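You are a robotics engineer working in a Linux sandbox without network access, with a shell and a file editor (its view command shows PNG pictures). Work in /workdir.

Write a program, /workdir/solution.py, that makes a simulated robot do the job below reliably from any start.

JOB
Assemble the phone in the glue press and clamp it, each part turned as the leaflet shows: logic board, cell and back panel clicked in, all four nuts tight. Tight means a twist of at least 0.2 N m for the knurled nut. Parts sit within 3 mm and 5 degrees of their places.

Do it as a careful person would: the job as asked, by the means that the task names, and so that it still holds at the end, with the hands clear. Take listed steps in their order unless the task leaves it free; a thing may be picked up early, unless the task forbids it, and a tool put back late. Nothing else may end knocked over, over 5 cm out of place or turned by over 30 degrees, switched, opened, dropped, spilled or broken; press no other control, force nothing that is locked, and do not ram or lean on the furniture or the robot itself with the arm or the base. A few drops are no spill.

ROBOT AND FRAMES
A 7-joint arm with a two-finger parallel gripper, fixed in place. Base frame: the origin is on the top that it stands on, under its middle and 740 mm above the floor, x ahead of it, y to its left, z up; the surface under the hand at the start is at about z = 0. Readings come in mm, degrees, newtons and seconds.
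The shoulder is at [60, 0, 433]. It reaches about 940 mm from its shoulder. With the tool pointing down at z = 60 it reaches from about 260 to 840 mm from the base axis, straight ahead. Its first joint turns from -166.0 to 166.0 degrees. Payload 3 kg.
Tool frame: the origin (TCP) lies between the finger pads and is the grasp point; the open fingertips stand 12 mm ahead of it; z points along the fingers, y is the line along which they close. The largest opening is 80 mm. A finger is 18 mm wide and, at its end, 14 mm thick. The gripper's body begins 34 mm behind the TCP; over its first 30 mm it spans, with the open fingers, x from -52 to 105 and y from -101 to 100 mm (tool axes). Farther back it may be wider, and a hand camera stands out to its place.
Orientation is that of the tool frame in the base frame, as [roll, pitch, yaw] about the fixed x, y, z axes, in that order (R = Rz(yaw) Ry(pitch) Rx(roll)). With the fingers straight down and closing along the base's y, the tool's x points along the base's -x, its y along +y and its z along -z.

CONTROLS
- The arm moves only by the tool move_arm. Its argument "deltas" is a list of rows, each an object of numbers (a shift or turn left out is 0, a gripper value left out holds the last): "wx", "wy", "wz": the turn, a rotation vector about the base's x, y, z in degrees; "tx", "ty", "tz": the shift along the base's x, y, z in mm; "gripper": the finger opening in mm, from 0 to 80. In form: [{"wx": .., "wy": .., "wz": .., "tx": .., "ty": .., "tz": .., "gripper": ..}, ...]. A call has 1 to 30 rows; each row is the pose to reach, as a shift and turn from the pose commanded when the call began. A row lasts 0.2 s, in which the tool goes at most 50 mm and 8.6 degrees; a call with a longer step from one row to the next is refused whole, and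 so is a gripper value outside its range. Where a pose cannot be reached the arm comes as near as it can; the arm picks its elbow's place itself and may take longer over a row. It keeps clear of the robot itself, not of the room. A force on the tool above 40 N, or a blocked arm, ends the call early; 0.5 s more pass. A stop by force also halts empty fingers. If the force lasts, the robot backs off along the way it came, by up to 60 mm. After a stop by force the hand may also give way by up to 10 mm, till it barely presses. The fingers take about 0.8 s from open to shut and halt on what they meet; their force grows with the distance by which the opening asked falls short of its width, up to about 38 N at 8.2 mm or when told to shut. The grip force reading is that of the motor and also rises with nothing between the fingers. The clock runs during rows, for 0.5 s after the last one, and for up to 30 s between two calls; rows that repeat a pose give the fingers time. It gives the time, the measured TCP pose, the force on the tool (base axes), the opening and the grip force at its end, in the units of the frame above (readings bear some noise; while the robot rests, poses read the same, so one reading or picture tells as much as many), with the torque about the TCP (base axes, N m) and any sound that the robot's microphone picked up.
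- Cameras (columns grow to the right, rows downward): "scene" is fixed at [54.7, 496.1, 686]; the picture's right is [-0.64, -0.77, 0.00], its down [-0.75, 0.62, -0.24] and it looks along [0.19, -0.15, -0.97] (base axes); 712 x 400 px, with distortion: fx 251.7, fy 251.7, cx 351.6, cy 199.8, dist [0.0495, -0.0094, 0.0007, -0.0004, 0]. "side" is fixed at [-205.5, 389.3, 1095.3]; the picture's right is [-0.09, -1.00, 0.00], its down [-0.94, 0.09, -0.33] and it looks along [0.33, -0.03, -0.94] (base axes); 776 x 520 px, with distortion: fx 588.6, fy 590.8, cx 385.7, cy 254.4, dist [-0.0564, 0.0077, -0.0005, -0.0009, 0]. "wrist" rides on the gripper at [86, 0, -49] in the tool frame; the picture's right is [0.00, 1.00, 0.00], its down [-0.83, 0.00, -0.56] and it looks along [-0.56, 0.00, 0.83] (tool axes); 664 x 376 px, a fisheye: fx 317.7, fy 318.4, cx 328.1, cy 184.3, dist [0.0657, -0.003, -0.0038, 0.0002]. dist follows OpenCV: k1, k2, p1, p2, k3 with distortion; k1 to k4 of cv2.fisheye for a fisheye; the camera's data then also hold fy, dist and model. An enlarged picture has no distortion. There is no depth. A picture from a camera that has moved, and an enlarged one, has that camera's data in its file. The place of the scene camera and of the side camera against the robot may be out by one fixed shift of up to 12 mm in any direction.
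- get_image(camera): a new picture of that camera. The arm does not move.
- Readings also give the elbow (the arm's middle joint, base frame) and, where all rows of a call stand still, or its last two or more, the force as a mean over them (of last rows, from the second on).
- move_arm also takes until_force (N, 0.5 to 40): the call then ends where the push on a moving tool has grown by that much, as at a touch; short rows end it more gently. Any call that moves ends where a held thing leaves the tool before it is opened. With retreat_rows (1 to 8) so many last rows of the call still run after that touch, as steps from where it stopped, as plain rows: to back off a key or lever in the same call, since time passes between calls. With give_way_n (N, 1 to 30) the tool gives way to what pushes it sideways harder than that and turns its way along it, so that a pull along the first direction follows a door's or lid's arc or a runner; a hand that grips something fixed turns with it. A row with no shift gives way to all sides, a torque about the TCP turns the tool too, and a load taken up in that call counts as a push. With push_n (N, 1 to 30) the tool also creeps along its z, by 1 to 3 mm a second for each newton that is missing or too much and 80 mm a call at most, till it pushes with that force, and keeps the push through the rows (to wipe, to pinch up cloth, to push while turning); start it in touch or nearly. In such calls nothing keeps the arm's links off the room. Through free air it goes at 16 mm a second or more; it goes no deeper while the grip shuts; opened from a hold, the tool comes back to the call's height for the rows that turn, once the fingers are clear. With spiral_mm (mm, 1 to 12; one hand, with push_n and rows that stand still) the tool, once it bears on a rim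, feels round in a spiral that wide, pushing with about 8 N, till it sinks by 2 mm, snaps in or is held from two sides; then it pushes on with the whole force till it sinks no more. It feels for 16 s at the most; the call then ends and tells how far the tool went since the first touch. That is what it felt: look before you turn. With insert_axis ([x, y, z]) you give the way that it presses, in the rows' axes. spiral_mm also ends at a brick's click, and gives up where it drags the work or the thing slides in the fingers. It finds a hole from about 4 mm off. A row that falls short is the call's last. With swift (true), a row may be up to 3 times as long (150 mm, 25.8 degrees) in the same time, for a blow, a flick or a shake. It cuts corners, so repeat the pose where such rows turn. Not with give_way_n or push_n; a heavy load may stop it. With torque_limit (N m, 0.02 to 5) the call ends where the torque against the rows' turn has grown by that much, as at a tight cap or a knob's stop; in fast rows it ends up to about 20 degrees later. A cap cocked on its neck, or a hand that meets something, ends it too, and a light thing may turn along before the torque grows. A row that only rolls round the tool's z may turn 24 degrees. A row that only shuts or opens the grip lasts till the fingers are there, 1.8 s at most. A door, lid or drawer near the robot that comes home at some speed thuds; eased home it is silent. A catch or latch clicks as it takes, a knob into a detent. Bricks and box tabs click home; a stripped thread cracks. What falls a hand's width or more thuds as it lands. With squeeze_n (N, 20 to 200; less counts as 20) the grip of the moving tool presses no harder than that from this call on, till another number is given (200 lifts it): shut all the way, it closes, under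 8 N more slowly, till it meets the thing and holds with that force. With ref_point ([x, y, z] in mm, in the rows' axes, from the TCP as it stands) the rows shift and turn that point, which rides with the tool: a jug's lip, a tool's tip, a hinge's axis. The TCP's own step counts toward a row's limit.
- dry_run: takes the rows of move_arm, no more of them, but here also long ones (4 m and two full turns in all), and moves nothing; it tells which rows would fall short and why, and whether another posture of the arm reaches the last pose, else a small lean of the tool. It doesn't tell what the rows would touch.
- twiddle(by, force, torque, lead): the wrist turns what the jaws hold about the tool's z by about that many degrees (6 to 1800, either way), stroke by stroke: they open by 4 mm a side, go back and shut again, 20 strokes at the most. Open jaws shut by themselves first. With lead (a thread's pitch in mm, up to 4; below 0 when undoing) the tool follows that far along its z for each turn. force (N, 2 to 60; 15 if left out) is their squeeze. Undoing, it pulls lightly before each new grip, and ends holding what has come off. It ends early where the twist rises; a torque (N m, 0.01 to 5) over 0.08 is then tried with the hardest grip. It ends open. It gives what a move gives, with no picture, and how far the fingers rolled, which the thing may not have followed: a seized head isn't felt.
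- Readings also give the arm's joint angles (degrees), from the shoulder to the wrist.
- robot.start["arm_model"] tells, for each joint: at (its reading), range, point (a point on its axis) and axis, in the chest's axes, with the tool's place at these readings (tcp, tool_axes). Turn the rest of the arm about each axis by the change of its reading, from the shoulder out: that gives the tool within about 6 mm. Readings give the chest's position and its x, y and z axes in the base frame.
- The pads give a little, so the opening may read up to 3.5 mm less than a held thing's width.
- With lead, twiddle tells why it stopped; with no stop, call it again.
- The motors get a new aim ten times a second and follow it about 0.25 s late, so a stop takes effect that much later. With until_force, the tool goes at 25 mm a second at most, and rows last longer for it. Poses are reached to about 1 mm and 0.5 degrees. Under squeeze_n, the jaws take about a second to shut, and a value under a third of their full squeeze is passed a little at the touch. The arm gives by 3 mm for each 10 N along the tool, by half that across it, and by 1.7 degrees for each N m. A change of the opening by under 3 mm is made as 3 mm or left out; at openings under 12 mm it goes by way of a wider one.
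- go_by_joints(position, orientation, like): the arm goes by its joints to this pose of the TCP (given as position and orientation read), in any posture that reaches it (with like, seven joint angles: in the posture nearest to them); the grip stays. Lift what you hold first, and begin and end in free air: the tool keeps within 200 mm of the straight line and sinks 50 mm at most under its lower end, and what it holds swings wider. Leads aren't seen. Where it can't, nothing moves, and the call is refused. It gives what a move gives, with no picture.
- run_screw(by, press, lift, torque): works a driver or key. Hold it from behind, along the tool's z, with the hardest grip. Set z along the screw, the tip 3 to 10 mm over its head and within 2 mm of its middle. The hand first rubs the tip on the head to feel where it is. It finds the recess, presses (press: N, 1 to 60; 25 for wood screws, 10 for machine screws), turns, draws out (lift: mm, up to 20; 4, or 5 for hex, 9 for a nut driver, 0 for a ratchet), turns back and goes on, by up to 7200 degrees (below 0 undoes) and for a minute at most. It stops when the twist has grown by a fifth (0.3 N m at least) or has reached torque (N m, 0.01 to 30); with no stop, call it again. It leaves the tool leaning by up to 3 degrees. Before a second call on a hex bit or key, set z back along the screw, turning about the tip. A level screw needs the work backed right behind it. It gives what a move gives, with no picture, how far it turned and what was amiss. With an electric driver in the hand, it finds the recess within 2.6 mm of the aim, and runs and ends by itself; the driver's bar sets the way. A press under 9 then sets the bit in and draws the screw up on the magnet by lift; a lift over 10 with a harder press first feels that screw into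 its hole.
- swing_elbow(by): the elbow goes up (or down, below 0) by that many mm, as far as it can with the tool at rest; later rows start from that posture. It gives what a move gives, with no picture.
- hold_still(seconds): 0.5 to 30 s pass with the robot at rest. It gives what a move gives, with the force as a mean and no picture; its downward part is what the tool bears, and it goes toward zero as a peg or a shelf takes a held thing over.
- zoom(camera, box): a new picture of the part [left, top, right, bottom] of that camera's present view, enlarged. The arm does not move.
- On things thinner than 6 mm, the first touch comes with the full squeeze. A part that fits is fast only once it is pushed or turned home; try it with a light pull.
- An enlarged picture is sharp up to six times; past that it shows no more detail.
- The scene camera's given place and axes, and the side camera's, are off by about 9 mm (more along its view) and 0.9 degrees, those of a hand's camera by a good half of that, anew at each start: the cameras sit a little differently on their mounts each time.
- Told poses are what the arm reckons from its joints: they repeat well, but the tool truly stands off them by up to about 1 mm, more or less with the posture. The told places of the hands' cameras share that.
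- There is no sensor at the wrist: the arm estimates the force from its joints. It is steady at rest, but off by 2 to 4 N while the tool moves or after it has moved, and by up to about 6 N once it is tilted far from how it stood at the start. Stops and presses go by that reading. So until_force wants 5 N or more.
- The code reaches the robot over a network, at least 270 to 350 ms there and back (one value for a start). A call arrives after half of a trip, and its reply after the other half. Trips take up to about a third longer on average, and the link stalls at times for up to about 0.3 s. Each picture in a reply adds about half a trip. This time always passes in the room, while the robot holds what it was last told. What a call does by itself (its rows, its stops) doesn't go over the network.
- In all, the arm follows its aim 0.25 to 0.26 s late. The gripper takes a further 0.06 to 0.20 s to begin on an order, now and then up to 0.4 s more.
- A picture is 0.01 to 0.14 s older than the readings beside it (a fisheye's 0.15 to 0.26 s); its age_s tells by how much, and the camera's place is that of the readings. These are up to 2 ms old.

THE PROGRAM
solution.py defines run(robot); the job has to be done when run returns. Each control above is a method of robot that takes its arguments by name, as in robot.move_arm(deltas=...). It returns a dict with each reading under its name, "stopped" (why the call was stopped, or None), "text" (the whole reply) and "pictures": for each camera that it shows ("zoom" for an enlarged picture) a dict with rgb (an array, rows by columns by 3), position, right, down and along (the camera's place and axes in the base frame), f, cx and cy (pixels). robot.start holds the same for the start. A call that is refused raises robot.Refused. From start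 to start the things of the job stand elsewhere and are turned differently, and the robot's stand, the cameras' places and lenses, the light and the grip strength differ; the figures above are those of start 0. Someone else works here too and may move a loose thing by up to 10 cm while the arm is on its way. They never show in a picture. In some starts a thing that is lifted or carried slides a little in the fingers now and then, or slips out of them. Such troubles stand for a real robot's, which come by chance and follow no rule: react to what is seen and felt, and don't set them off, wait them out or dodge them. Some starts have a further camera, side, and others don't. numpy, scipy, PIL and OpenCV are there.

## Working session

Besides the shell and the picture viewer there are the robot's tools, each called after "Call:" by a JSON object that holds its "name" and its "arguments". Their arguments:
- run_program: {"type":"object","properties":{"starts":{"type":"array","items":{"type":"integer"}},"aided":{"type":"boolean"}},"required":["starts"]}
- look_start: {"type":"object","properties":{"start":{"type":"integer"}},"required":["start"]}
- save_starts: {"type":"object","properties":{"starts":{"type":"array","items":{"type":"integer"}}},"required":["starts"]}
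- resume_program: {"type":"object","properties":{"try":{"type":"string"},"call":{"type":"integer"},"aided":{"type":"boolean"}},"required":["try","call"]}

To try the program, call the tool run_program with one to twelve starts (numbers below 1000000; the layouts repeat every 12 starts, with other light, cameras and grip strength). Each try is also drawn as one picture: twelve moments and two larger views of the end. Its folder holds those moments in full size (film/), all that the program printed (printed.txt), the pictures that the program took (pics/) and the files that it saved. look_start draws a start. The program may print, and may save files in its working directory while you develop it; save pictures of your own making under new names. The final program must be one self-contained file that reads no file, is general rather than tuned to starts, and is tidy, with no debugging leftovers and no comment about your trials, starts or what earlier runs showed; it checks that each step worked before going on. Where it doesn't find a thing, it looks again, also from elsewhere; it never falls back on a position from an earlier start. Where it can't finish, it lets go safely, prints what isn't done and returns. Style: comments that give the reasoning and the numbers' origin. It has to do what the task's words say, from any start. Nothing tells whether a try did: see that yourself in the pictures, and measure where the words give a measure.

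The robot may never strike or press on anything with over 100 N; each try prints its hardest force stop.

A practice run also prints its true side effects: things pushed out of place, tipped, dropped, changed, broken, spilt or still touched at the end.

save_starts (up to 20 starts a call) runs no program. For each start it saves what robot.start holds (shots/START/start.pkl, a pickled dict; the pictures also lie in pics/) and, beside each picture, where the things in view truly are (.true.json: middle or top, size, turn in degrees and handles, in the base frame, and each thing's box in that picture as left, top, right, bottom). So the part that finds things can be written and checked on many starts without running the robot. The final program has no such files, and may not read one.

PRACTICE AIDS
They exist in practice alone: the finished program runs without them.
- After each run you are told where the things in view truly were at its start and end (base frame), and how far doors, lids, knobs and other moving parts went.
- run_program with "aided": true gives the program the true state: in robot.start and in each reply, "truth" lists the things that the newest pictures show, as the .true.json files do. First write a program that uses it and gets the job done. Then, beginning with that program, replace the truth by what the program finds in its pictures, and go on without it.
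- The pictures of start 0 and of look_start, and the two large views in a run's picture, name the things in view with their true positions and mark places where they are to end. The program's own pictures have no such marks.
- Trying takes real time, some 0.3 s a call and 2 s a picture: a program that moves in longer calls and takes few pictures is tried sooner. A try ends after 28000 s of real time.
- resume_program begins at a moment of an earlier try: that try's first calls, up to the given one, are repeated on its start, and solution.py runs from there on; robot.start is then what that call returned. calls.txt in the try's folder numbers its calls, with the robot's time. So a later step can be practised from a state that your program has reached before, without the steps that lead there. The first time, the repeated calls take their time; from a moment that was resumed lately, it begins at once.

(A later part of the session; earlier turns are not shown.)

```bash
cd /workdir && wc -l src/*.py && ls runs
```

```text
   68 src/a_geom.py
  224 src/b_shape.py
   78 src/c_fit.py
  123 src/d_things.py
  124 src/e_arm.py
  182 src/f_find.py
  177 src/g_room.py
  128 src/h_pilot.py
  176 src/i_plan.py
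  194 src/j_scout.py
  262 src/k_hands.py
   81 src/l_job.py
 1817 total
002_start1
003_start9
004_start1
005_start13
006_start13
007_start13
007_start25
008_start8
009_start11
010_start11
011_start11
012_start11
013_start11
014_start11
015_start11
016_start0
016_start7
016_start8
017_start0
017_start1
017_start10
017_start11
017_start2
017_start3
017_start4
017_start5
017_start6
017_start7
017_start8
017_start9
018_start10
018_start7
019_start10
020_start10
020_start11
```

```bash
cd /workdir && cat src/a_geom.py src/b_shape.py src/c_fit.py
```

```text
from collections import namedtuple

import cv2
import numpy as np
from scipy import fft
from scipy.optimize import least_squares
from scipy.spatial.transform import Rotation

# ----------------------------------------------------------------------------
# Poses are 4 x 4 matrices; lengths are in mm and angles in degrees.
# ----------------------------------------------------------------------------

UP = np.array([0.0, 0.0, 1.0])


def pose(x=0.0, y=0.0, z=0.0, yaw=0.0):
    c, s = np.cos(np.radians(yaw)), np.sin(np.radians(yaw))
    return np.array([[c, -s, 0, x], [s, c, 0, y], [0, 0, 1, z], [0, 0, 0, 1.0]])


def twist(shift=(0, 0, 0), turn=(0, 0, 0)):
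    """The pose made of a shift and a rotation vector."""
    m = np.eye(4)
    m[:3, :3] = cv2.Rodrigues(np.radians(np.asarray(turn, float)))[0]
    m[:3, 3] = shift
    return m


def inv(m):
    out = np.eye(4)
    out[:3, :3] = m[:3, :3].T
    out[:3, 3] = -m[:3, :3].T @ m[:3, 3]
    return out


def apply(m, points):
    return np.asarray(points, float) @ m[:3, :3].T + m[:3, 3]


def turn_between(a, b):
    """The rotation vector, in base axes, that turns pose a into pose b."""
    return Rotation.from_matrix(b[:3, :3] @ a[:3, :3].T).as_rotvec(degrees=True)


def shifted(m, shift):
    out = m.copy()
    out[:3, 3] += shift
    return out


def yaw_of(m):
    return float(np.degrees(np.arctan2(m[1, 0] - m[0, 1], m[0, 0] + m[1, 1])))


def tilt_of(m):
    return float(np.degrees(np.arccos(np.clip(m[2, 2], -1, 1))))


def wrap(angle, period=360.0):
    return (angle + period / 2) % period - period / 2


def unit(v):
    return v / np.maximum(np.linalg.norm(v, axis=-1, keepdims=True), 1e-9)


def norm(v):
    return float(np.linalg.norm(v))
# ----------------------------------------------------------------------------
# Shapes: what a thing's edges are, and which of them an eye can see.
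# ----------------------------------------------------------------------------


def rect(sx, sy, x=0.0, y=0.0, r=0.0):
    """A rectangle's outline, counter-clockwise, with corners rounded by r."""
    arc = np.radians([0, 30, 60, 90] if r else [0])
    return np.array([(x + i * (sx / 2 - r) + r * np.cos(a + k * np.pi / 2),
                      y + j * (sy / 2 - r) + r * np.sin(a + k * np.pi / 2))
                     for k, (i, j) in enumerate([(1, 1), (-1, 1), (-1, -1), (1, -1)]) for a in arc])


def circle(d, x=0.0, y=0.0, n=24):
    a = np.arange(n) * 2 * np.pi / n
    r = d / 2 * (1 + (np.pi / n) ** 2 / 3)      # the polygon then has the circle's mean radius
    return np.c_[x + r * np.cos(a), y + r * np.sin(a)]


def at_height(outline, z):
    return np.c_[outline, np.full(len(outline), float(z))]


def skin(low, high, step):
    """Points all over the faces of a box."""
    ticks = [np.linspace(a, b, int((b - a) / step) + 2) for a, b in zip(low, high)]
    points = np.stack(np.meshgrid(*ticks), -1).reshape(-1, 3)
    return points[((points == low) | (points == high)).any(1)]


class Shape:
    """Upright convex prisms, and lines drawn on their faces."""

    def __init__(self):
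        self.edges = []     # start, end, the two faces' normals, 1 if seen only as an outline
        self.solids = []    # planes (normal, offset) that bound each prism
        self.corners = []   # each prism's corners
        self.boxes = np.zeros((0, 2, 3))    # their least and greatest coordinates

    def line(self, outline, z, closed=True, facing=1.0):
        p = at_height(np.asarray(outline, float), z)
        for a, b in zip(p, np.roll(p, -1, 0) if closed else p[1:]):
            self.edges.append(np.r_[a, b, UP * facing, UP * facing, 0])
        return self

    def prism(self, outline, z0, z1, show="top side foot"):
        low, high = at_height(outline, z0), at_height(outline, z1)
        along = np.roll(low, -1, 0) - low
        out = unit(np.cross(along, UP))
        for k in range(len(low)):
            j = (k + 1) % len(low)
            if "top" in show:
                self.edges.append(np.r_[high[k], high[j], UP, out[k], 0])
            if "foot" in show:
                self.edges.append(np.r_[low[k], low[j], -UP, out[k], 0])
            if "side" in show:
                self.edges.append(np.r_[low[k], high[k], out[k - 1], out[k], len(low) > 4])
        planes = np.vstack([np.c_[out, (out * low).sum(1)], [0, 0, 1, z1], [0, 0, -1, -z0]])
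        return self._solid(planes, np.vstack([low, high]))

    def _solid(self, planes, corners):
        self.solids.append(planes)
        self.corners.append(corners)
        self.boxes = np.vstack([self.boxes, [[corners.min(0), corners.max(0)]]])
        return self

    def add(self, other, place=np.eye(4), edges=True):
        """Take in another shape, either whole or only as something that hides."""
        for s, corners in zip(other.solids, other.corners):
            n = s[:, :3] @ place[:3, :3].T
            self._solid(np.c_[n, s[:, 3] + n @ place[:3, 3]], apply(place, corners))
        if edges:
            e, turn = np.array(other.edges), place[:3, :3].T
            self.edges += list(np.c_[apply(place, e[:, :3]), apply(place, e[:, 3:6]),
                                     e[:, 6:9] @ turn, e[:, 9:12] @ turn, e[:, 12]])
        return self

    @property
    def length(self):
        e = np.array(self.edges)
        return np.linalg.norm(e[:, 3:6] - e[:, :3], axis=1).sum()

    def _near(self, points, reach):
        """The solids whose boxes come within that reach of the points' box."""
        low, high = points.min(0) - reach, points.max(0) + reach
        return [self.solids[k] for k in np.flatnonzero(((self.boxes[:, 0] < high) & (self.boxes[:, 1] > low)).all(1))]

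    def distance(self, points, most=15.0):
        """How far each point lies outside the solids, up to `most` (less than the true distance near corners)."""
        least = np.full(len(points), most)
        for s in self._near(points, most):
            least = np.minimum(least, (s[:, :3] @ points.T - s[:, 3:]).max(0))
        return least

    def hides(self, points, eye):
        hidden = np.zeros(len(points), bool)
        for s in self._near(np.vstack([points, eye]), 0):
            # Clip each line of sight by the solid, shrunk so that an edge does not hide itself.
            depth = points @ s[:, :3].T - s[:, 3] + 0.05
            rate = (eye - points) @ s[:, :3].T
            t = -depth / np.where(np.abs(rate) < 1e-9, 1e-9, rate)
            hidden |= np.where(rate < 0, t, 0).max(1).clip(0) < np.where(rate >= 0, t, 1).min(1).clip(None, 1)
        return hidden

    def pick(self, eye, step):
        """Spots on the edges that the eye sees, as edge numbers and fractions of their lengths."""
        e = np.array(self.edges)
        to_eye = eye - (e[:, :3] + e[:, 3:6]) / 2
        first, second = (to_eye * e[:, 6:9]).sum(1) > 0, (to_eye * e[:, 9:12]).sum(1) > 0
        length = np.linalg.norm(e[:, 3:6] - e[:, :3], axis=1) * np.where(e[:, 12], first ^ second, first | second)
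        ends = np.cumsum(length)
        spots = np.arange(step / 2, ends[-1], step)
        k = np.searchsorted(ends, spots)
        part = 1 - (ends[k] - spots) / length[k]
        keep = ~self.hides(self.spots(k, part)[0], eye)
        return k[keep], part[keep]

    def spots(self, k, part):
        e = np.array(self.edges)[k]
        along = e[:, 3:6] - e[:, :3]
        return e[:, :3] + along * part[:, None], unit(along)

    def seen(self, eye, step):
        """Points and directions of the visible edges."""
        return self.spots(*self.pick(eye, step))


# ----------------------------------------------------------------------------
# Pictures, and fitting shapes to their edges.
# ----------------------------------------------------------------------------


def sample(image, uv):
    """The picture's values at any array of pixel places."""
    flat = uv.reshape(-1, 2).astype(np.float32)
    rows = -(-len(flat) // 1024) or 1           # cv2.remap takes under 32768 places a side
    grid = np.zeros((rows * 1024, 2), np.float32)
    grid[:len(flat)] = flat
    got = cv2.remap(image, grid.reshape(rows, 1024, 2), None, cv2.INTER_LINEAR, borderMode=cv2.BORDER_REPLICATE)
    return got.reshape(rows * 1024, -1)[:len(flat)].reshape(uv.shape[:-1] + image.shape[2:])


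class View:
    """A picture with its camera. `fix` corrects the camera's told place, in its own axes."""

    def __init__(self, picture, fix=np.eye(4), hand=None):
        self.rgb = np.asarray(picture["rgb"])
        self.told = np.eye(4)
        axes = np.c_[picture["right"], picture["down"], picture["along"]]
        self.told[:3, :3] = Rotation.from_matrix(axes).as_matrix()
        self.told[:3, 3] = picture["position"]
        self.camera = self.told @ fix
        self.f = np.array([picture["f"], picture.get("fy", picture["f"])])
        self.centre = np.array([picture["cx"], picture["cy"]])
        self.model, self.dist = picture.get("model"), picture.get("dist")
        self.size = np.array(self.rgb.shape[1::-1])
        self.hand = hand or Shape()         # the fingers and what they hold
        self._tones = {}

    @property
    def eye(self):
        return self.camera[:3, 3]

    def project(self, points):
        c = apply(inv(self.camera), points)
        xy = c[..., :2] / np.maximum(c[..., 2:], 1e-3)
        r = np.linalg.norm(xy, axis=-1, keepdims=True) + 1e-9
        if self.model == "fisheye":
            t, k = np.arctan(r), self.dist
            xy = xy / r * t * (1 + k[0] * t ** 2 + k[1] * t ** 4 + k[2] * t ** 6 + k[3] * t ** 8)
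        elif self.model:
            k1, k2, p1, p2, k3 = self.dist
            r2, x, y = np.minimum(r, 2.2) ** 2, xy[..., :1], xy[..., 1:]    # the series folds back far out
            xy = xy * (1 + k1 * r2 + k2 * r2 ** 2 + k3 * r2 ** 3) + (r < 2.2) * np.concatenate(
                [2 * p1 * x * y + p2 * (r2 + 2 * x * x), p1 * (r2 + 2 * y * y) + 2 * p2 * x * y], -1)
        return xy * self.f + self.centre

    def inside(self, uv, margin=2):
        return ((uv >= margin) & (uv <= self.size - 1 - margin)).all(-1)

    def shows(self, points, screen=None, margin=2):
        seen = self.inside(self.project(points), margin) & ~self.hand.hides(points, self.eye)
        return seen if screen is None else seen & ~screen.hides(points, self.eye)

    def scale(self, point):
        """Pixels to a millimetre at that point."""
        return self.f[0] / norm(point - self.eye)

    def field(self):
        """The middle and the width of a square on the table that takes in an undistorted picture."""
        rays = np.c_[(rect(*self.size) + self.size / 2 - self.centre) / self.f, np.ones(4)] @ self.camera[:3, :3].T
        rays = unit(rays)
        corners = self.eye[:2] + rays[:, :2] * self.eye[2] / np.maximum(-rays[:, 2:], 0.6)
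        return (corners.max(0) + corners.min(0)) / 2, np.ptp(corners, axis=0).max()

    def tones(self, blur):
        """Log colours: in them an edge is as strong in shade as in light."""
        if blur not in self._tones:
            smooth = cv2.GaussianBlur(self.rgb.astype(np.float32), (0, 0), blur)
            self._tones[blur] = np.log(smooth + 40)
        return self._tones[blur]

    def normals(self, points, directions):
        uv = self.project(points)
        along = unit(self.project(points + 0.2 * directions) - uv)
        return uv, np.stack([-along[..., 1], along[..., 0]], -1)

    def find_edges(self, points, directions, reach):
        """For each edge point, the likeliest edge within `reach` pixels across it: place, normal, weight."""
        uv, n = self.normals(points, directions)
        blur = 0.8 if reach < 5 else 1.4
        steps = np.arange(-np.ceil(reach) - 1, np.ceil(reach) + 1.1, 0.5)
        side = np.stack([n[:, 1], -n[:, 0]], -1)
        lanes = sum(sample(self.tones(blur), (uv + k * side)[:, None] + steps[:, None] * n[:, None])
                    for k in (-1.5, 0, 1.5)) / 3
        slope = np.linalg.norm(lanes[:, 2:] - lanes[:, :-2], axis=2) * blur
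        left, mid, right = slope[:, :-2], slope[:, 1:-1], slope[:, 2:]
        # Of the clear peaks, prefer the near one: a thin part shows two edges side by side.
        worth = mid / (mid + 0.03) * ((mid >= left) & (mid > right)) / (1 + (steps[2:-2] / reach) ** 2 * 1.5)
        rows, k = np.arange(len(uv)), worth.argmax(1)
        a, b, c = left[rows, k], mid[rows, k], right[rows, k]
        offset = steps[2:-2][k] + 0.25 * (a - c) / np.minimum(a - 2 * b + c, -1e-9)
        weight = (b / (b + 0.03)) ** 2 * (worth[rows, k] > 0) * self.inside(uv, reach + 2)
        return uv + n * np.where(weight > 0, offset, 0)[:, None], n, weight
def descend(shape, guess, views, spread, reaches, screen, start):
    """From `start`, find the edges within each reach in turn, and move the shape onto them by least squares."""
    # Each picture's told place is steady to about 0.1 mm, so the views may shift against each other by that.
    prior = np.r_[spread[:3], np.radians(spread[3:]), np.full(3 * len(views), 0.12)]
    x = np.r_[apply(inv(guess), start[:3, 3]), np.radians(turn_between(np.eye(4), inv(guess) @ start)),
              np.zeros(3 * len(views))]
    own = x[6:].reshape(-1, 3)
    place, support = start, 0.0
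    for reach in reaches:
        found = []
        for view, off in zip(views, own):
            scale = view.scale(place[:3, 3])
            points, along = shape.seen(apply(inv(place), view.eye), max(shape.length / 900, 3 / scale))
            keep = view.shows(apply(place, points), screen, 6)
            points, along, pixels = points[keep], along[keep] @ place[:3, :3].T, max(2.5, reach * scale)
            found.append((points, pixels) + view.find_edges(apply(place, points) + off, along, pixels))
        if sum(len(f[0]) for f in found) < 12:
            return place, 0.0
        for _ in range(3):
            normal, pull, hits = np.diag(prior ** -2.0), -x / prior ** 2, []
            for k, (view, (points, pixels, uv, n, weight)) in enumerate(zip(views, found)):
                p = apply(place, points) + own[k]
                seen = view.project(p)
                miss = ((uv - seen) * n).sum(1)
                g = np.stack([((view.project(p + 0.01 * e) - seen) * n).sum(1) / 0.01 for e in np.eye(3)], 1)
                rows = np.zeros((len(p), len(x)))
                rows[:, :6] = np.c_[g @ guess[:3, :3], np.cross(p - place[:3, 3], g) @ guess[:3, :3]]
                rows[:, 6 + 3 * k:9 + 3 * k] = g
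                # An edge is found to 0.4 px and known to 0.05 mm; neighbours err alike, so 40 count at most.
                noise = 0.4 ** 2 + (0.05 * view.scale(place[:3, 3])) ** 2
                w = weight / (1 + (4 * miss / pixels) ** 2) / noise / max(1, len(p) / 40)
                normal += rows.T @ (rows * w[:, None])
                pull += rows.T @ (w * miss)
                hits.append(np.minimum(1, 2 * weight) * (miss ** 2 < 6 * noise))
            x += np.linalg.solve(normal, pull)
            place = guess @ twist(x[:3], np.degrees(x[3:6]))
            support = float(np.concatenate(hits).mean())
    return place, support


def fit(shape, guess, views, spread, screen=None, enough=0.8, tries=8):
    """The pose at which the shape's edges lie on those in the pictures, and the share of them that do.

    spread: how far off the guess may be, as standard deviations along and about its own axes.
    screen: a shape, in the base frame, that hides parts of this one; each view brings its own fingers.
    Edges that run side by side can trap the fit, so it starts anew nearby till the share is enough.
    """
    spread, dice = np.array(spread, float), np.random.default_rng(0)
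    reaches = [r for r in (6, 4, 3, 2) if r <= 1.5 * spread[:3].max()] + [1.5, 1, 0.6, 0.4]
    best = descend(shape, guess, views, spread, reaches, screen, guess)
    for k in range(tries - 1):
        if best[1] >= enough:
            break
        # By turns: anywhere about the best pose, or nearer or farther along the line of sight.
        jolt = dice.normal(size=6) * spread * 0.6
        if k % 2 == 0:
            sight = unit(apply(inv(best[0]), views[0].eye))
            jolt = np.r_[sight / norm(sight / spread[:3]) * (0.8 if k % 4 else -0.8), 0, 0, 0]
        start = (best[0] if k < 4 else guess) @ twist(jolt[:3], jolt[3:])
        best = max(best, descend(shape, guess, views, spread, reaches[len(reaches) > 5:], screen, start),
                   key=lambda found: found[1])
    return best


def calibrate(views, places):
    """The camera's error on its mount, and the press's pose, from where the press seemed to be in each view."""
    corners = at_height(rect(150, 100), 20)
    seen = [apply(inv(view.camera) @ place, corners) for view, place in zip(views, places)]
    first = pose(*places[0][:2, 3], 0, yaw_of(places[0]))

    def misses(x):
        press = apply(first @ twist(x[6:9], x[9:]), corners)
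        apart = [apply(view.told @ twist(x[:3], x[3:6]), s) - press for view, s in zip(views, seen)]
        # The mount is off by some 5 mm and 0.5 degrees, and the press stands level on the table.
        return np.r_[np.ravel(apart) / 0.5, x / (5, 5, 5, 0.5, 0.5, 0.5, 50, 50, 0.5, 0.1, 0.1, 10)]

    best = least_squares(misses, np.zeros(12), loss="soft_l1")
    return twist(best.x[:3], best.x[3:6]), first @ twist(best.x[6:9], best.x[9:]), np.abs(best.fun[:-12]).max() * 0.5
```

```bash
cd /workdir && cat src/d_things.py src/e_arm.py
```

```text
# ----------------------------------------------------------------------------
# The things. Their sizes are measured from close pictures. Each has its origin in
# the middle of its underside, and its axes are those of the press once it is built
# in: x along the phone, away from the arrow.
# ----------------------------------------------------------------------------

CORNERS = [(-1, 1), (1, -1), (-1, -1), (1, 1)]      # crosswise, the order in which one tightens a clamp
STUDS = [(38 * i, 47 * j) for i, j in CORNERS]
BASE_TOP, PAD_TOP, GUIDE_TOP, STUD_TOP = 12.0, 15.0, 30.4, 58.6
FLOOR, RIM = PAD_TOP + 3.0, PAD_TOP + 8.0           # of the chassis in the press
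TRAY_TOP, RAIL_TOP = 8.0, 16.0                      # the parts are laid out on rails, on two trays


def block(sx, sy, height, r=0.0):
    return Shape().prism(rect(sx, sy, r=r), 0, height)


def press_shape():
    s = Shape().prism(rect(189.4, 129.4), 0, BASE_TOP, "top").prism(rect(124, 58), BASE_TOP, PAD_TOP, "top")
    s.line([(-72.5, -12.4), (-72.5, 12.4), (-89.8, 0)], BASE_TOP)
    bevel = GUIDE_TOP - 1.6                         # the guides lead in by 1.5 mm
    for i in (1, -1):
        s.prism(rect(3.7, 69.2, i * 65.8), BASE_TOP, GUIDE_TOP, "top")
        s.prism(rect(5.2, 69.2, i * 65), BASE_TOP, bevel, "")
        s.line([(i * 62.4, -29.4), (i * 62.4, 29.4)], bevel, False)
    for i, j in CORNERS:
        s.prism(rect(12.1, 3.7, i * 56.35, j * 32.75), BASE_TOP, GUIDE_TOP, "")
        s.line(np.array([(62.4, 34.6), (50.3, 34.6), (50.3, 30.9), (62.4, 30.9)]) * (i, j), GUIDE_TOP, False)
        s.prism(rect(12.1, 5.2, i * 56.35, j * 32), BASE_TOP, bevel, "")
        s.line([(i * 62.4, j * 29.4), (i * 50.3, j * 29.4)], bevel, False)
        s.line(circle(7.6, 86 * i, 56 * j, 12), BASE_TOP + 1.5)
    for x, y in STUDS:
        s.prism(circle(6, x, y, 12), BASE_TOP, 35.7, "").prism(circle(6, x, y, 12), 35.7, STUD_TOP - 1, "side foot")
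        s.line(circle(4, x, y, 12), STUD_TOP)
    return s


def chassis_shape():
    s = Shape().prism(rect(124, 58, r=4), 0, 3, "foot").line(rect(124, 58, r=4), 8).line(rect(120, 54), 8)
    for i in (1, -1):
        s.prism(rect(2, 54, i * 61), 3, 8, "").prism(rect(120, 2, 0, i * 28), 3, 8, "")
    for rib in (rect(1.5, 54, -25.25), rect(1.5, 54, 40.85), rect(34, 1.5, -43, 12.25),
                rect(18.4, 1.5, 50.8, -5.25), rect(1.5, 14, -45.3, 20)):
        s.prism(rib, 3, 5.3, "top")
    return s.line(rect(56.5, 12.2, 8), 3)


def board_shape(sx, sy, hole, chips):
    s = block(sx, sy, 2.1)
    for outline, top in chips:
        s.prism(outline, 2.1, top)
    for i, j in CORNERS:
        s.line(circle(3.5, hole[0] * i, hole[1] * j, 12), 2.1)
    return s


class Kind:
    """What is known of a kind of thing.

    paint: patches (outline, colour) of its top, the most telling one first.
    period: the turn after which it looks the same again; 0 for a round thing.
    bite: how far below its top the fingertips take it.
    """

    def __init__(self, name, shape, paint, period, bite=0.0, count=1):
        self.name, self.shape, self.paint = name, shape, paint
        self.period, self.bite, self.count = period, bite, count
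        corners = np.array(shape.edges)[:, :6].reshape(-1, 3)
        self.size = np.r_[2 * corners[:, :2].max(0), corners[:, 2].max()]
        self.radius = np.hypot(*corners[:, :2].T).max()
        self.top = self.size[2]
        outline = rect(*self.size[:2]) if period else circle(self.size[0], n=12)
        self.solid = Shape().prism(outline, 0, self.top)        # what the fingers keep clear of
        self.skin = skin(self.size * (-0.5, -0.5, 0), self.size * (0.5, 0.5, 1), 5)


# Colours as the wrist camera shows them in plain light; only hue and saturation are used.
GREY, BLUE, GREEN, TEAL = (128, 128, 128), (55, 85, 135), (60, 105, 75), (58, 150, 143)
RED, ORANGE, YELLOW, BEIGE = (170, 62, 56), (215, 135, 70), (160, 130, 60), (170, 163, 137)

PRESS = Kind("press", press_shape(), [(rect(110, 44), BLUE), (rect(5, 8, -77), YELLOW), (rect(12, 90, 81), GREY)], 360)
PRESS.top = PAD_TOP - 1         # it is known by its base and pad, not by its studs
CHASSIS = Kind("chassis", chassis_shape(), [(rect(50, 8, 8), ORANGE), (rect(50, 12, 8, 17), GREY),
                                            (rect(50, 12, 8, -17), GREY)], 360, 5)
CHASSIS.solid = CHASSIS.shape   # the fingers may reach into it
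CAMERA = Kind("camera", block(12.8, 12.8, 3.7).prism(circle(10), 3.7, 4.9).line(circle(5.4), 4.9),
              [(rect(1.5, 1.5, 4.9 * i, 4.9 * j), YELLOW) for i, j in CORNERS] + [(rect(6, 6), GREY)], 90, 3)
BUZZER = Kind("buzzer", block(17.2, 12.8, 4.4).line(rect(10, 8), 4.5), [(rect(15, 11), GREY)], 180, 2.5)
SPEAKER = Kind("speaker", block(17.1, 19.8, 4.6).line(rect(10.4, 14.2, r=5.15), 4.6),
               [(rect(1.5, 17, 7 * i), RED) for i in (1, -1)] + [(rect(6, 8), GREY)], 180, 3)
PORT = Kind("port board", board_shape(17.1, 30.3, (6.1, 12.4), [(rect(8, 10, -3, 7), 4.2), (rect(7, 8, 3.5, -10), 3.8)]),
            [(rect(5, 14, 5, 3), BLUE), (rect(5, 10, -4.5, -5), BLUE), (rect(5, 7, -3, 7), GREY),
             (rect(4, 5, 3.5, -10), GREY)], 360, 3)
LOGIC = Kind("logic board",
             board_shape(32.8, 37.3, (14, 16), [(rect(15.2, 24, -7.2, -4), 4), (rect(8.6, 20, 9.6, 6), 4.35)]),
             [(rect(12, 6, -4, 14), GREEN), (rect(8, 8, 7, -11), GREEN), (rect(12, 20, -7.2, -4), GREY),
              (rect(5, 16, 9.6, 6), ORANGE)], 360, 3)
CELL = Kind("cell", block(63.4, 52.8, 4.5).line([(-25.4, -26.4), (-25.4, 26.4)], 4.5, False),
            [(rect(3, 46, -28.5), YELLOW), (rect(50, 46, 3), GREY)], 360, 2.7)
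PANEL = Kind("back panel", block(124, 58, 1.5, 4).line(circle(13, -53.3, 20), 1.5).line(circle(9.5, -53.3, 20), 1.5),
             [(rect(86, 50), TEAL), (rect(5, 5, 53.3, -20), TEAL), (rect(5, 5, -53.3, 20), GREY)], 360, 3.5)
PLATE = Kind("pressure plate", Shape().prism(rect(123, 57, r=4), 0, 3, "foot").prism(rect(123, 57, r=4), 3, 10),
             [(rect(112, 48), BEIGE)], 180, 7)
SLEEVE = Kind("sleeve", Shape().prism(circle(15), 0, 22.5, "side foot").line(circle(14), 23).line(circle(7.2), 23),
              [(rect(9, 9), GREY)], 0, 10, 4)
BAR = Kind("bar", block(20, 118, 10, 3).line(circle(7.2, 0, 47), 10).line(circle(7.2, 0, -47), 10),
           [(rect(14, 80), RED)], 180, 6.5, 2)
NUT = Kind("nut", Shape().prism(circle(14), 0, 5, "side foot").prism(circle(25.5), 5, 12, "side foot")
           .line(circle(22.9), 13).line(circle(6.5), 13),
           [(rect(4, 12, 7 * i), YELLOW) for i in (1, -1)], 0, 4, 4)
# The most telling looks first: a plain grey thing is easily seen in a detail of another.
KINDS = [PANEL, CHASSIS, PLATE, CELL, BAR, LOGIC, PORT, SPEAKER, CAMERA, NUT, SLEEVE, BUZZER]

# The leaflet's steps: each kind with its seat in the press. A nut slides on till its thread takes, 6.9 mm down.
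STEPS = ([(CHASSIS, pose(0, 0, PAD_TOP)),
          (CAMERA, pose(-53, 20, FLOOR)), (BUZZER, pose(-35.25, 20, FLOOR)),
          (SPEAKER, pose(50.8, -16.5, FLOOR)), (PORT, pose(50.8, 11.25, FLOOR)),
          (LOGIC, pose(-43, -7.75, FLOOR)), (CELL, pose(7.8, 0, FLOOR)),
          (PANEL, pose(0, 0, RIM + 0.4)), (PLATE, pose(0, 0, RIM + 2))]
         + [(SLEEVE, pose(x, y, BASE_TOP)) for x, y in STUDS]
         + [(BAR, pose(x, 0, BASE_TOP + SLEEVE.top)) for x in (-38, 38)]
         + [(NUT, pose(x, y, STUD_TOP - 6.9)) for x, y in STUDS])
LOOSE_FITS, CLICK_FITS = (CAMERA, BUZZER, SPEAKER, PORT), (LOGIC, CELL, PANEL)
# ----------------------------------------------------------------------------
# The arm: its geometry, and the calls that move it.
# ----------------------------------------------------------------------------

TIP = 12.0      # the fingertips stand this far ahead of the TCP
MOUNT = np.array([[0, -0.8269, -0.5624, 86], [1, 0, 0, 0], [0, -0.5624, 0.8269, -48.6], [0, 0, 0, 1]])


def hand(at, yaw, pitch=0.0, roll=0.0):
    """A tool pose with the fingers down and the camera's side toward yaw; pitch swings the fingers that way."""
    return pose(*at, yaw) @ np.diag([1.0, -1, -1, 1]) @ twist(turn=(0, pitch, 0)) @ twist(turn=(roll, 0, 0))


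def jaw_middle(gap):
    """The jaws' middle wanders along the tool's y as they open, as pictures of the fingers show."""
    return -0.018 * gap


def between(a, b, share):
    m = twist(turn=turn_between(a, b) * share) @ a
    m[:3, 3] = a[:3, 3] + (b[:3, 3] - a[:3, 3]) * share
    return m


def finger_screen(gap):
    """The fingers in the tool frame, a little oversize, as something that hides."""
    s = Shape()
    for i in (1, -1):
        for thick, z0, z1 in ((15.5, -7, 12.5), (27, -34, -7)):
            s.prism(rect(19.5, thick + 1, 0, jaw_middle(gap) + i * (gap / 2 + thick / 2 - 0.5)), z0, z1, "")
    return s


class Arm:
    def __init__(self, robot):
        self.robot = robot
        self.fix = np.eye(4)            # of the wrist camera on its mount
        self.lens = View(robot.start["pictures"]["wrist"])
        self.snaps = 0                  # clicks heard so far
        self.note(robot.start)
        self.aim = self.tcp             # the pose last commanded: rows count from it

    def note(self, reply):
        self.reply = reply
        self.tcp = np.eye(4)
        self.tcp[:3, :3] = Rotation.from_euler("xyz", reply["orientation"], degrees=True).as_matrix()
        self.tcp[:3, 3] = reply["position"]
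        self.joints = np.array(reply["joint angles"], float)
        self.gap = reply["finger_gap"]
        self.snaps += any(line.startswith("heard") and "snap" in line for line in reply["text"].splitlines())
        return reply

    def rows(self, poses):
        return [dict(zip(("tx", "ty", "tz", "wx", "wy", "wz"),
                         np.r_[p[:3, 3] - self.aim[:3, 3], turn_between(self.aim, p)].tolist())) for p in poses]

    def move(self, *goals, step=45.0, turn=8.0, gap=None, rest=1, **options):
        """Go through the poses in straight lines, so many mm and degrees a row. True if the arm got to the last."""
        path = [self.aim]
        for goal in goals:
            last = path[-1]
            n = int(max(norm(goal[:3, 3] - last[:3, 3]) / step, norm(turn_between(last, goal)) / turn)) + 1
            path += [between(last, goal, (k + 1) / n) for k in range(n)]
        path = path[1:] + [path[-1]] * rest
        while path:
            part, path = path[:30], path[30:]
            rows = [row if gap is None else dict(row, gripper=float(gap)) for row in self.rows(part)]
            reply = self.note(self.robot.move_arm(deltas=rows, **options))
            if reply["stopped"] or "out of reach" in reply["text"]:
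                self.aim = self.tcp
                return False
            self.aim = part[-1]
        return True

    def grip(self, gap):
        return self.move(self.aim, gap=gap)

    def feel(self, goal, step, force=7.0):
        """Go toward the goal; True if something is touched first. The force is noisy, so a touch has to repeat."""
        last = None
        for _ in range(6):
            if self.move(goal, step=step, until_force=force):
                return False
            if last is not None and norm(self.tcp[:3, 3] - last) < 0.7:
                break
            last, step = self.tcp[:3, 3], min(step, 1.5)
        return True

    def settle(self, goal, back, within):
        """Come to the goal more exactly than one move does; True if something is touched first.

        The joints stick, so each new try, aimed off by what the last one missed, starts from 3 mm back.
        """
        aim = goal
        for tries in range(5):
            if tries:
                self.move(shifted(aim, 3 * unit(back)), rest=0)
            if self.feel(aim, 2):
                return True
            miss = self.tcp[:3, 3] - goal[:3, 3]
            if norm(miss) < within:
                break
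            aim = shifted(aim, -0.8 * miss)
        return False

    def go_by_joints(self, goal, like):
        try:
            self.note(self.robot.go_by_joints(
                position=goal[:3, 3].tolist(), like=np.asarray(like, float).tolist(),
                orientation=Rotation.from_matrix(goal[:3, :3]).as_euler("xyz", degrees=True).tolist()))
        except self.robot.Refused:
            return False
        there = not self.reply["stopped"] and norm(self.tcp[:3, 3] - goal[:3, 3]) < 3
        self.aim = goal if there else self.tcp
        return there

    def look(self, point, field):
        """An enlarged picture from the wrist camera that takes in `field` mm round the point."""
        self.lens.camera = self.tcp @ MOUNT @ self.fix
        half = np.clip(field / 2 * self.lens.scale(point), self.lens.size[0] / 12, 200)    # sharp up to six times
        middle = np.clip(self.lens.project(np.asarray(point, float)), (half, 20), self.lens.size - (half, 20))
        box = np.r_[middle - (half, 20), middle + (half, 20)]
        picture = self.robot.zoom(camera="wrist", box=[int(b) for b in box])["pictures"]["zoom"]
        return View(picture, self.fix, Shape().add(finger_screen(self.gap), self.tcp, False))
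```

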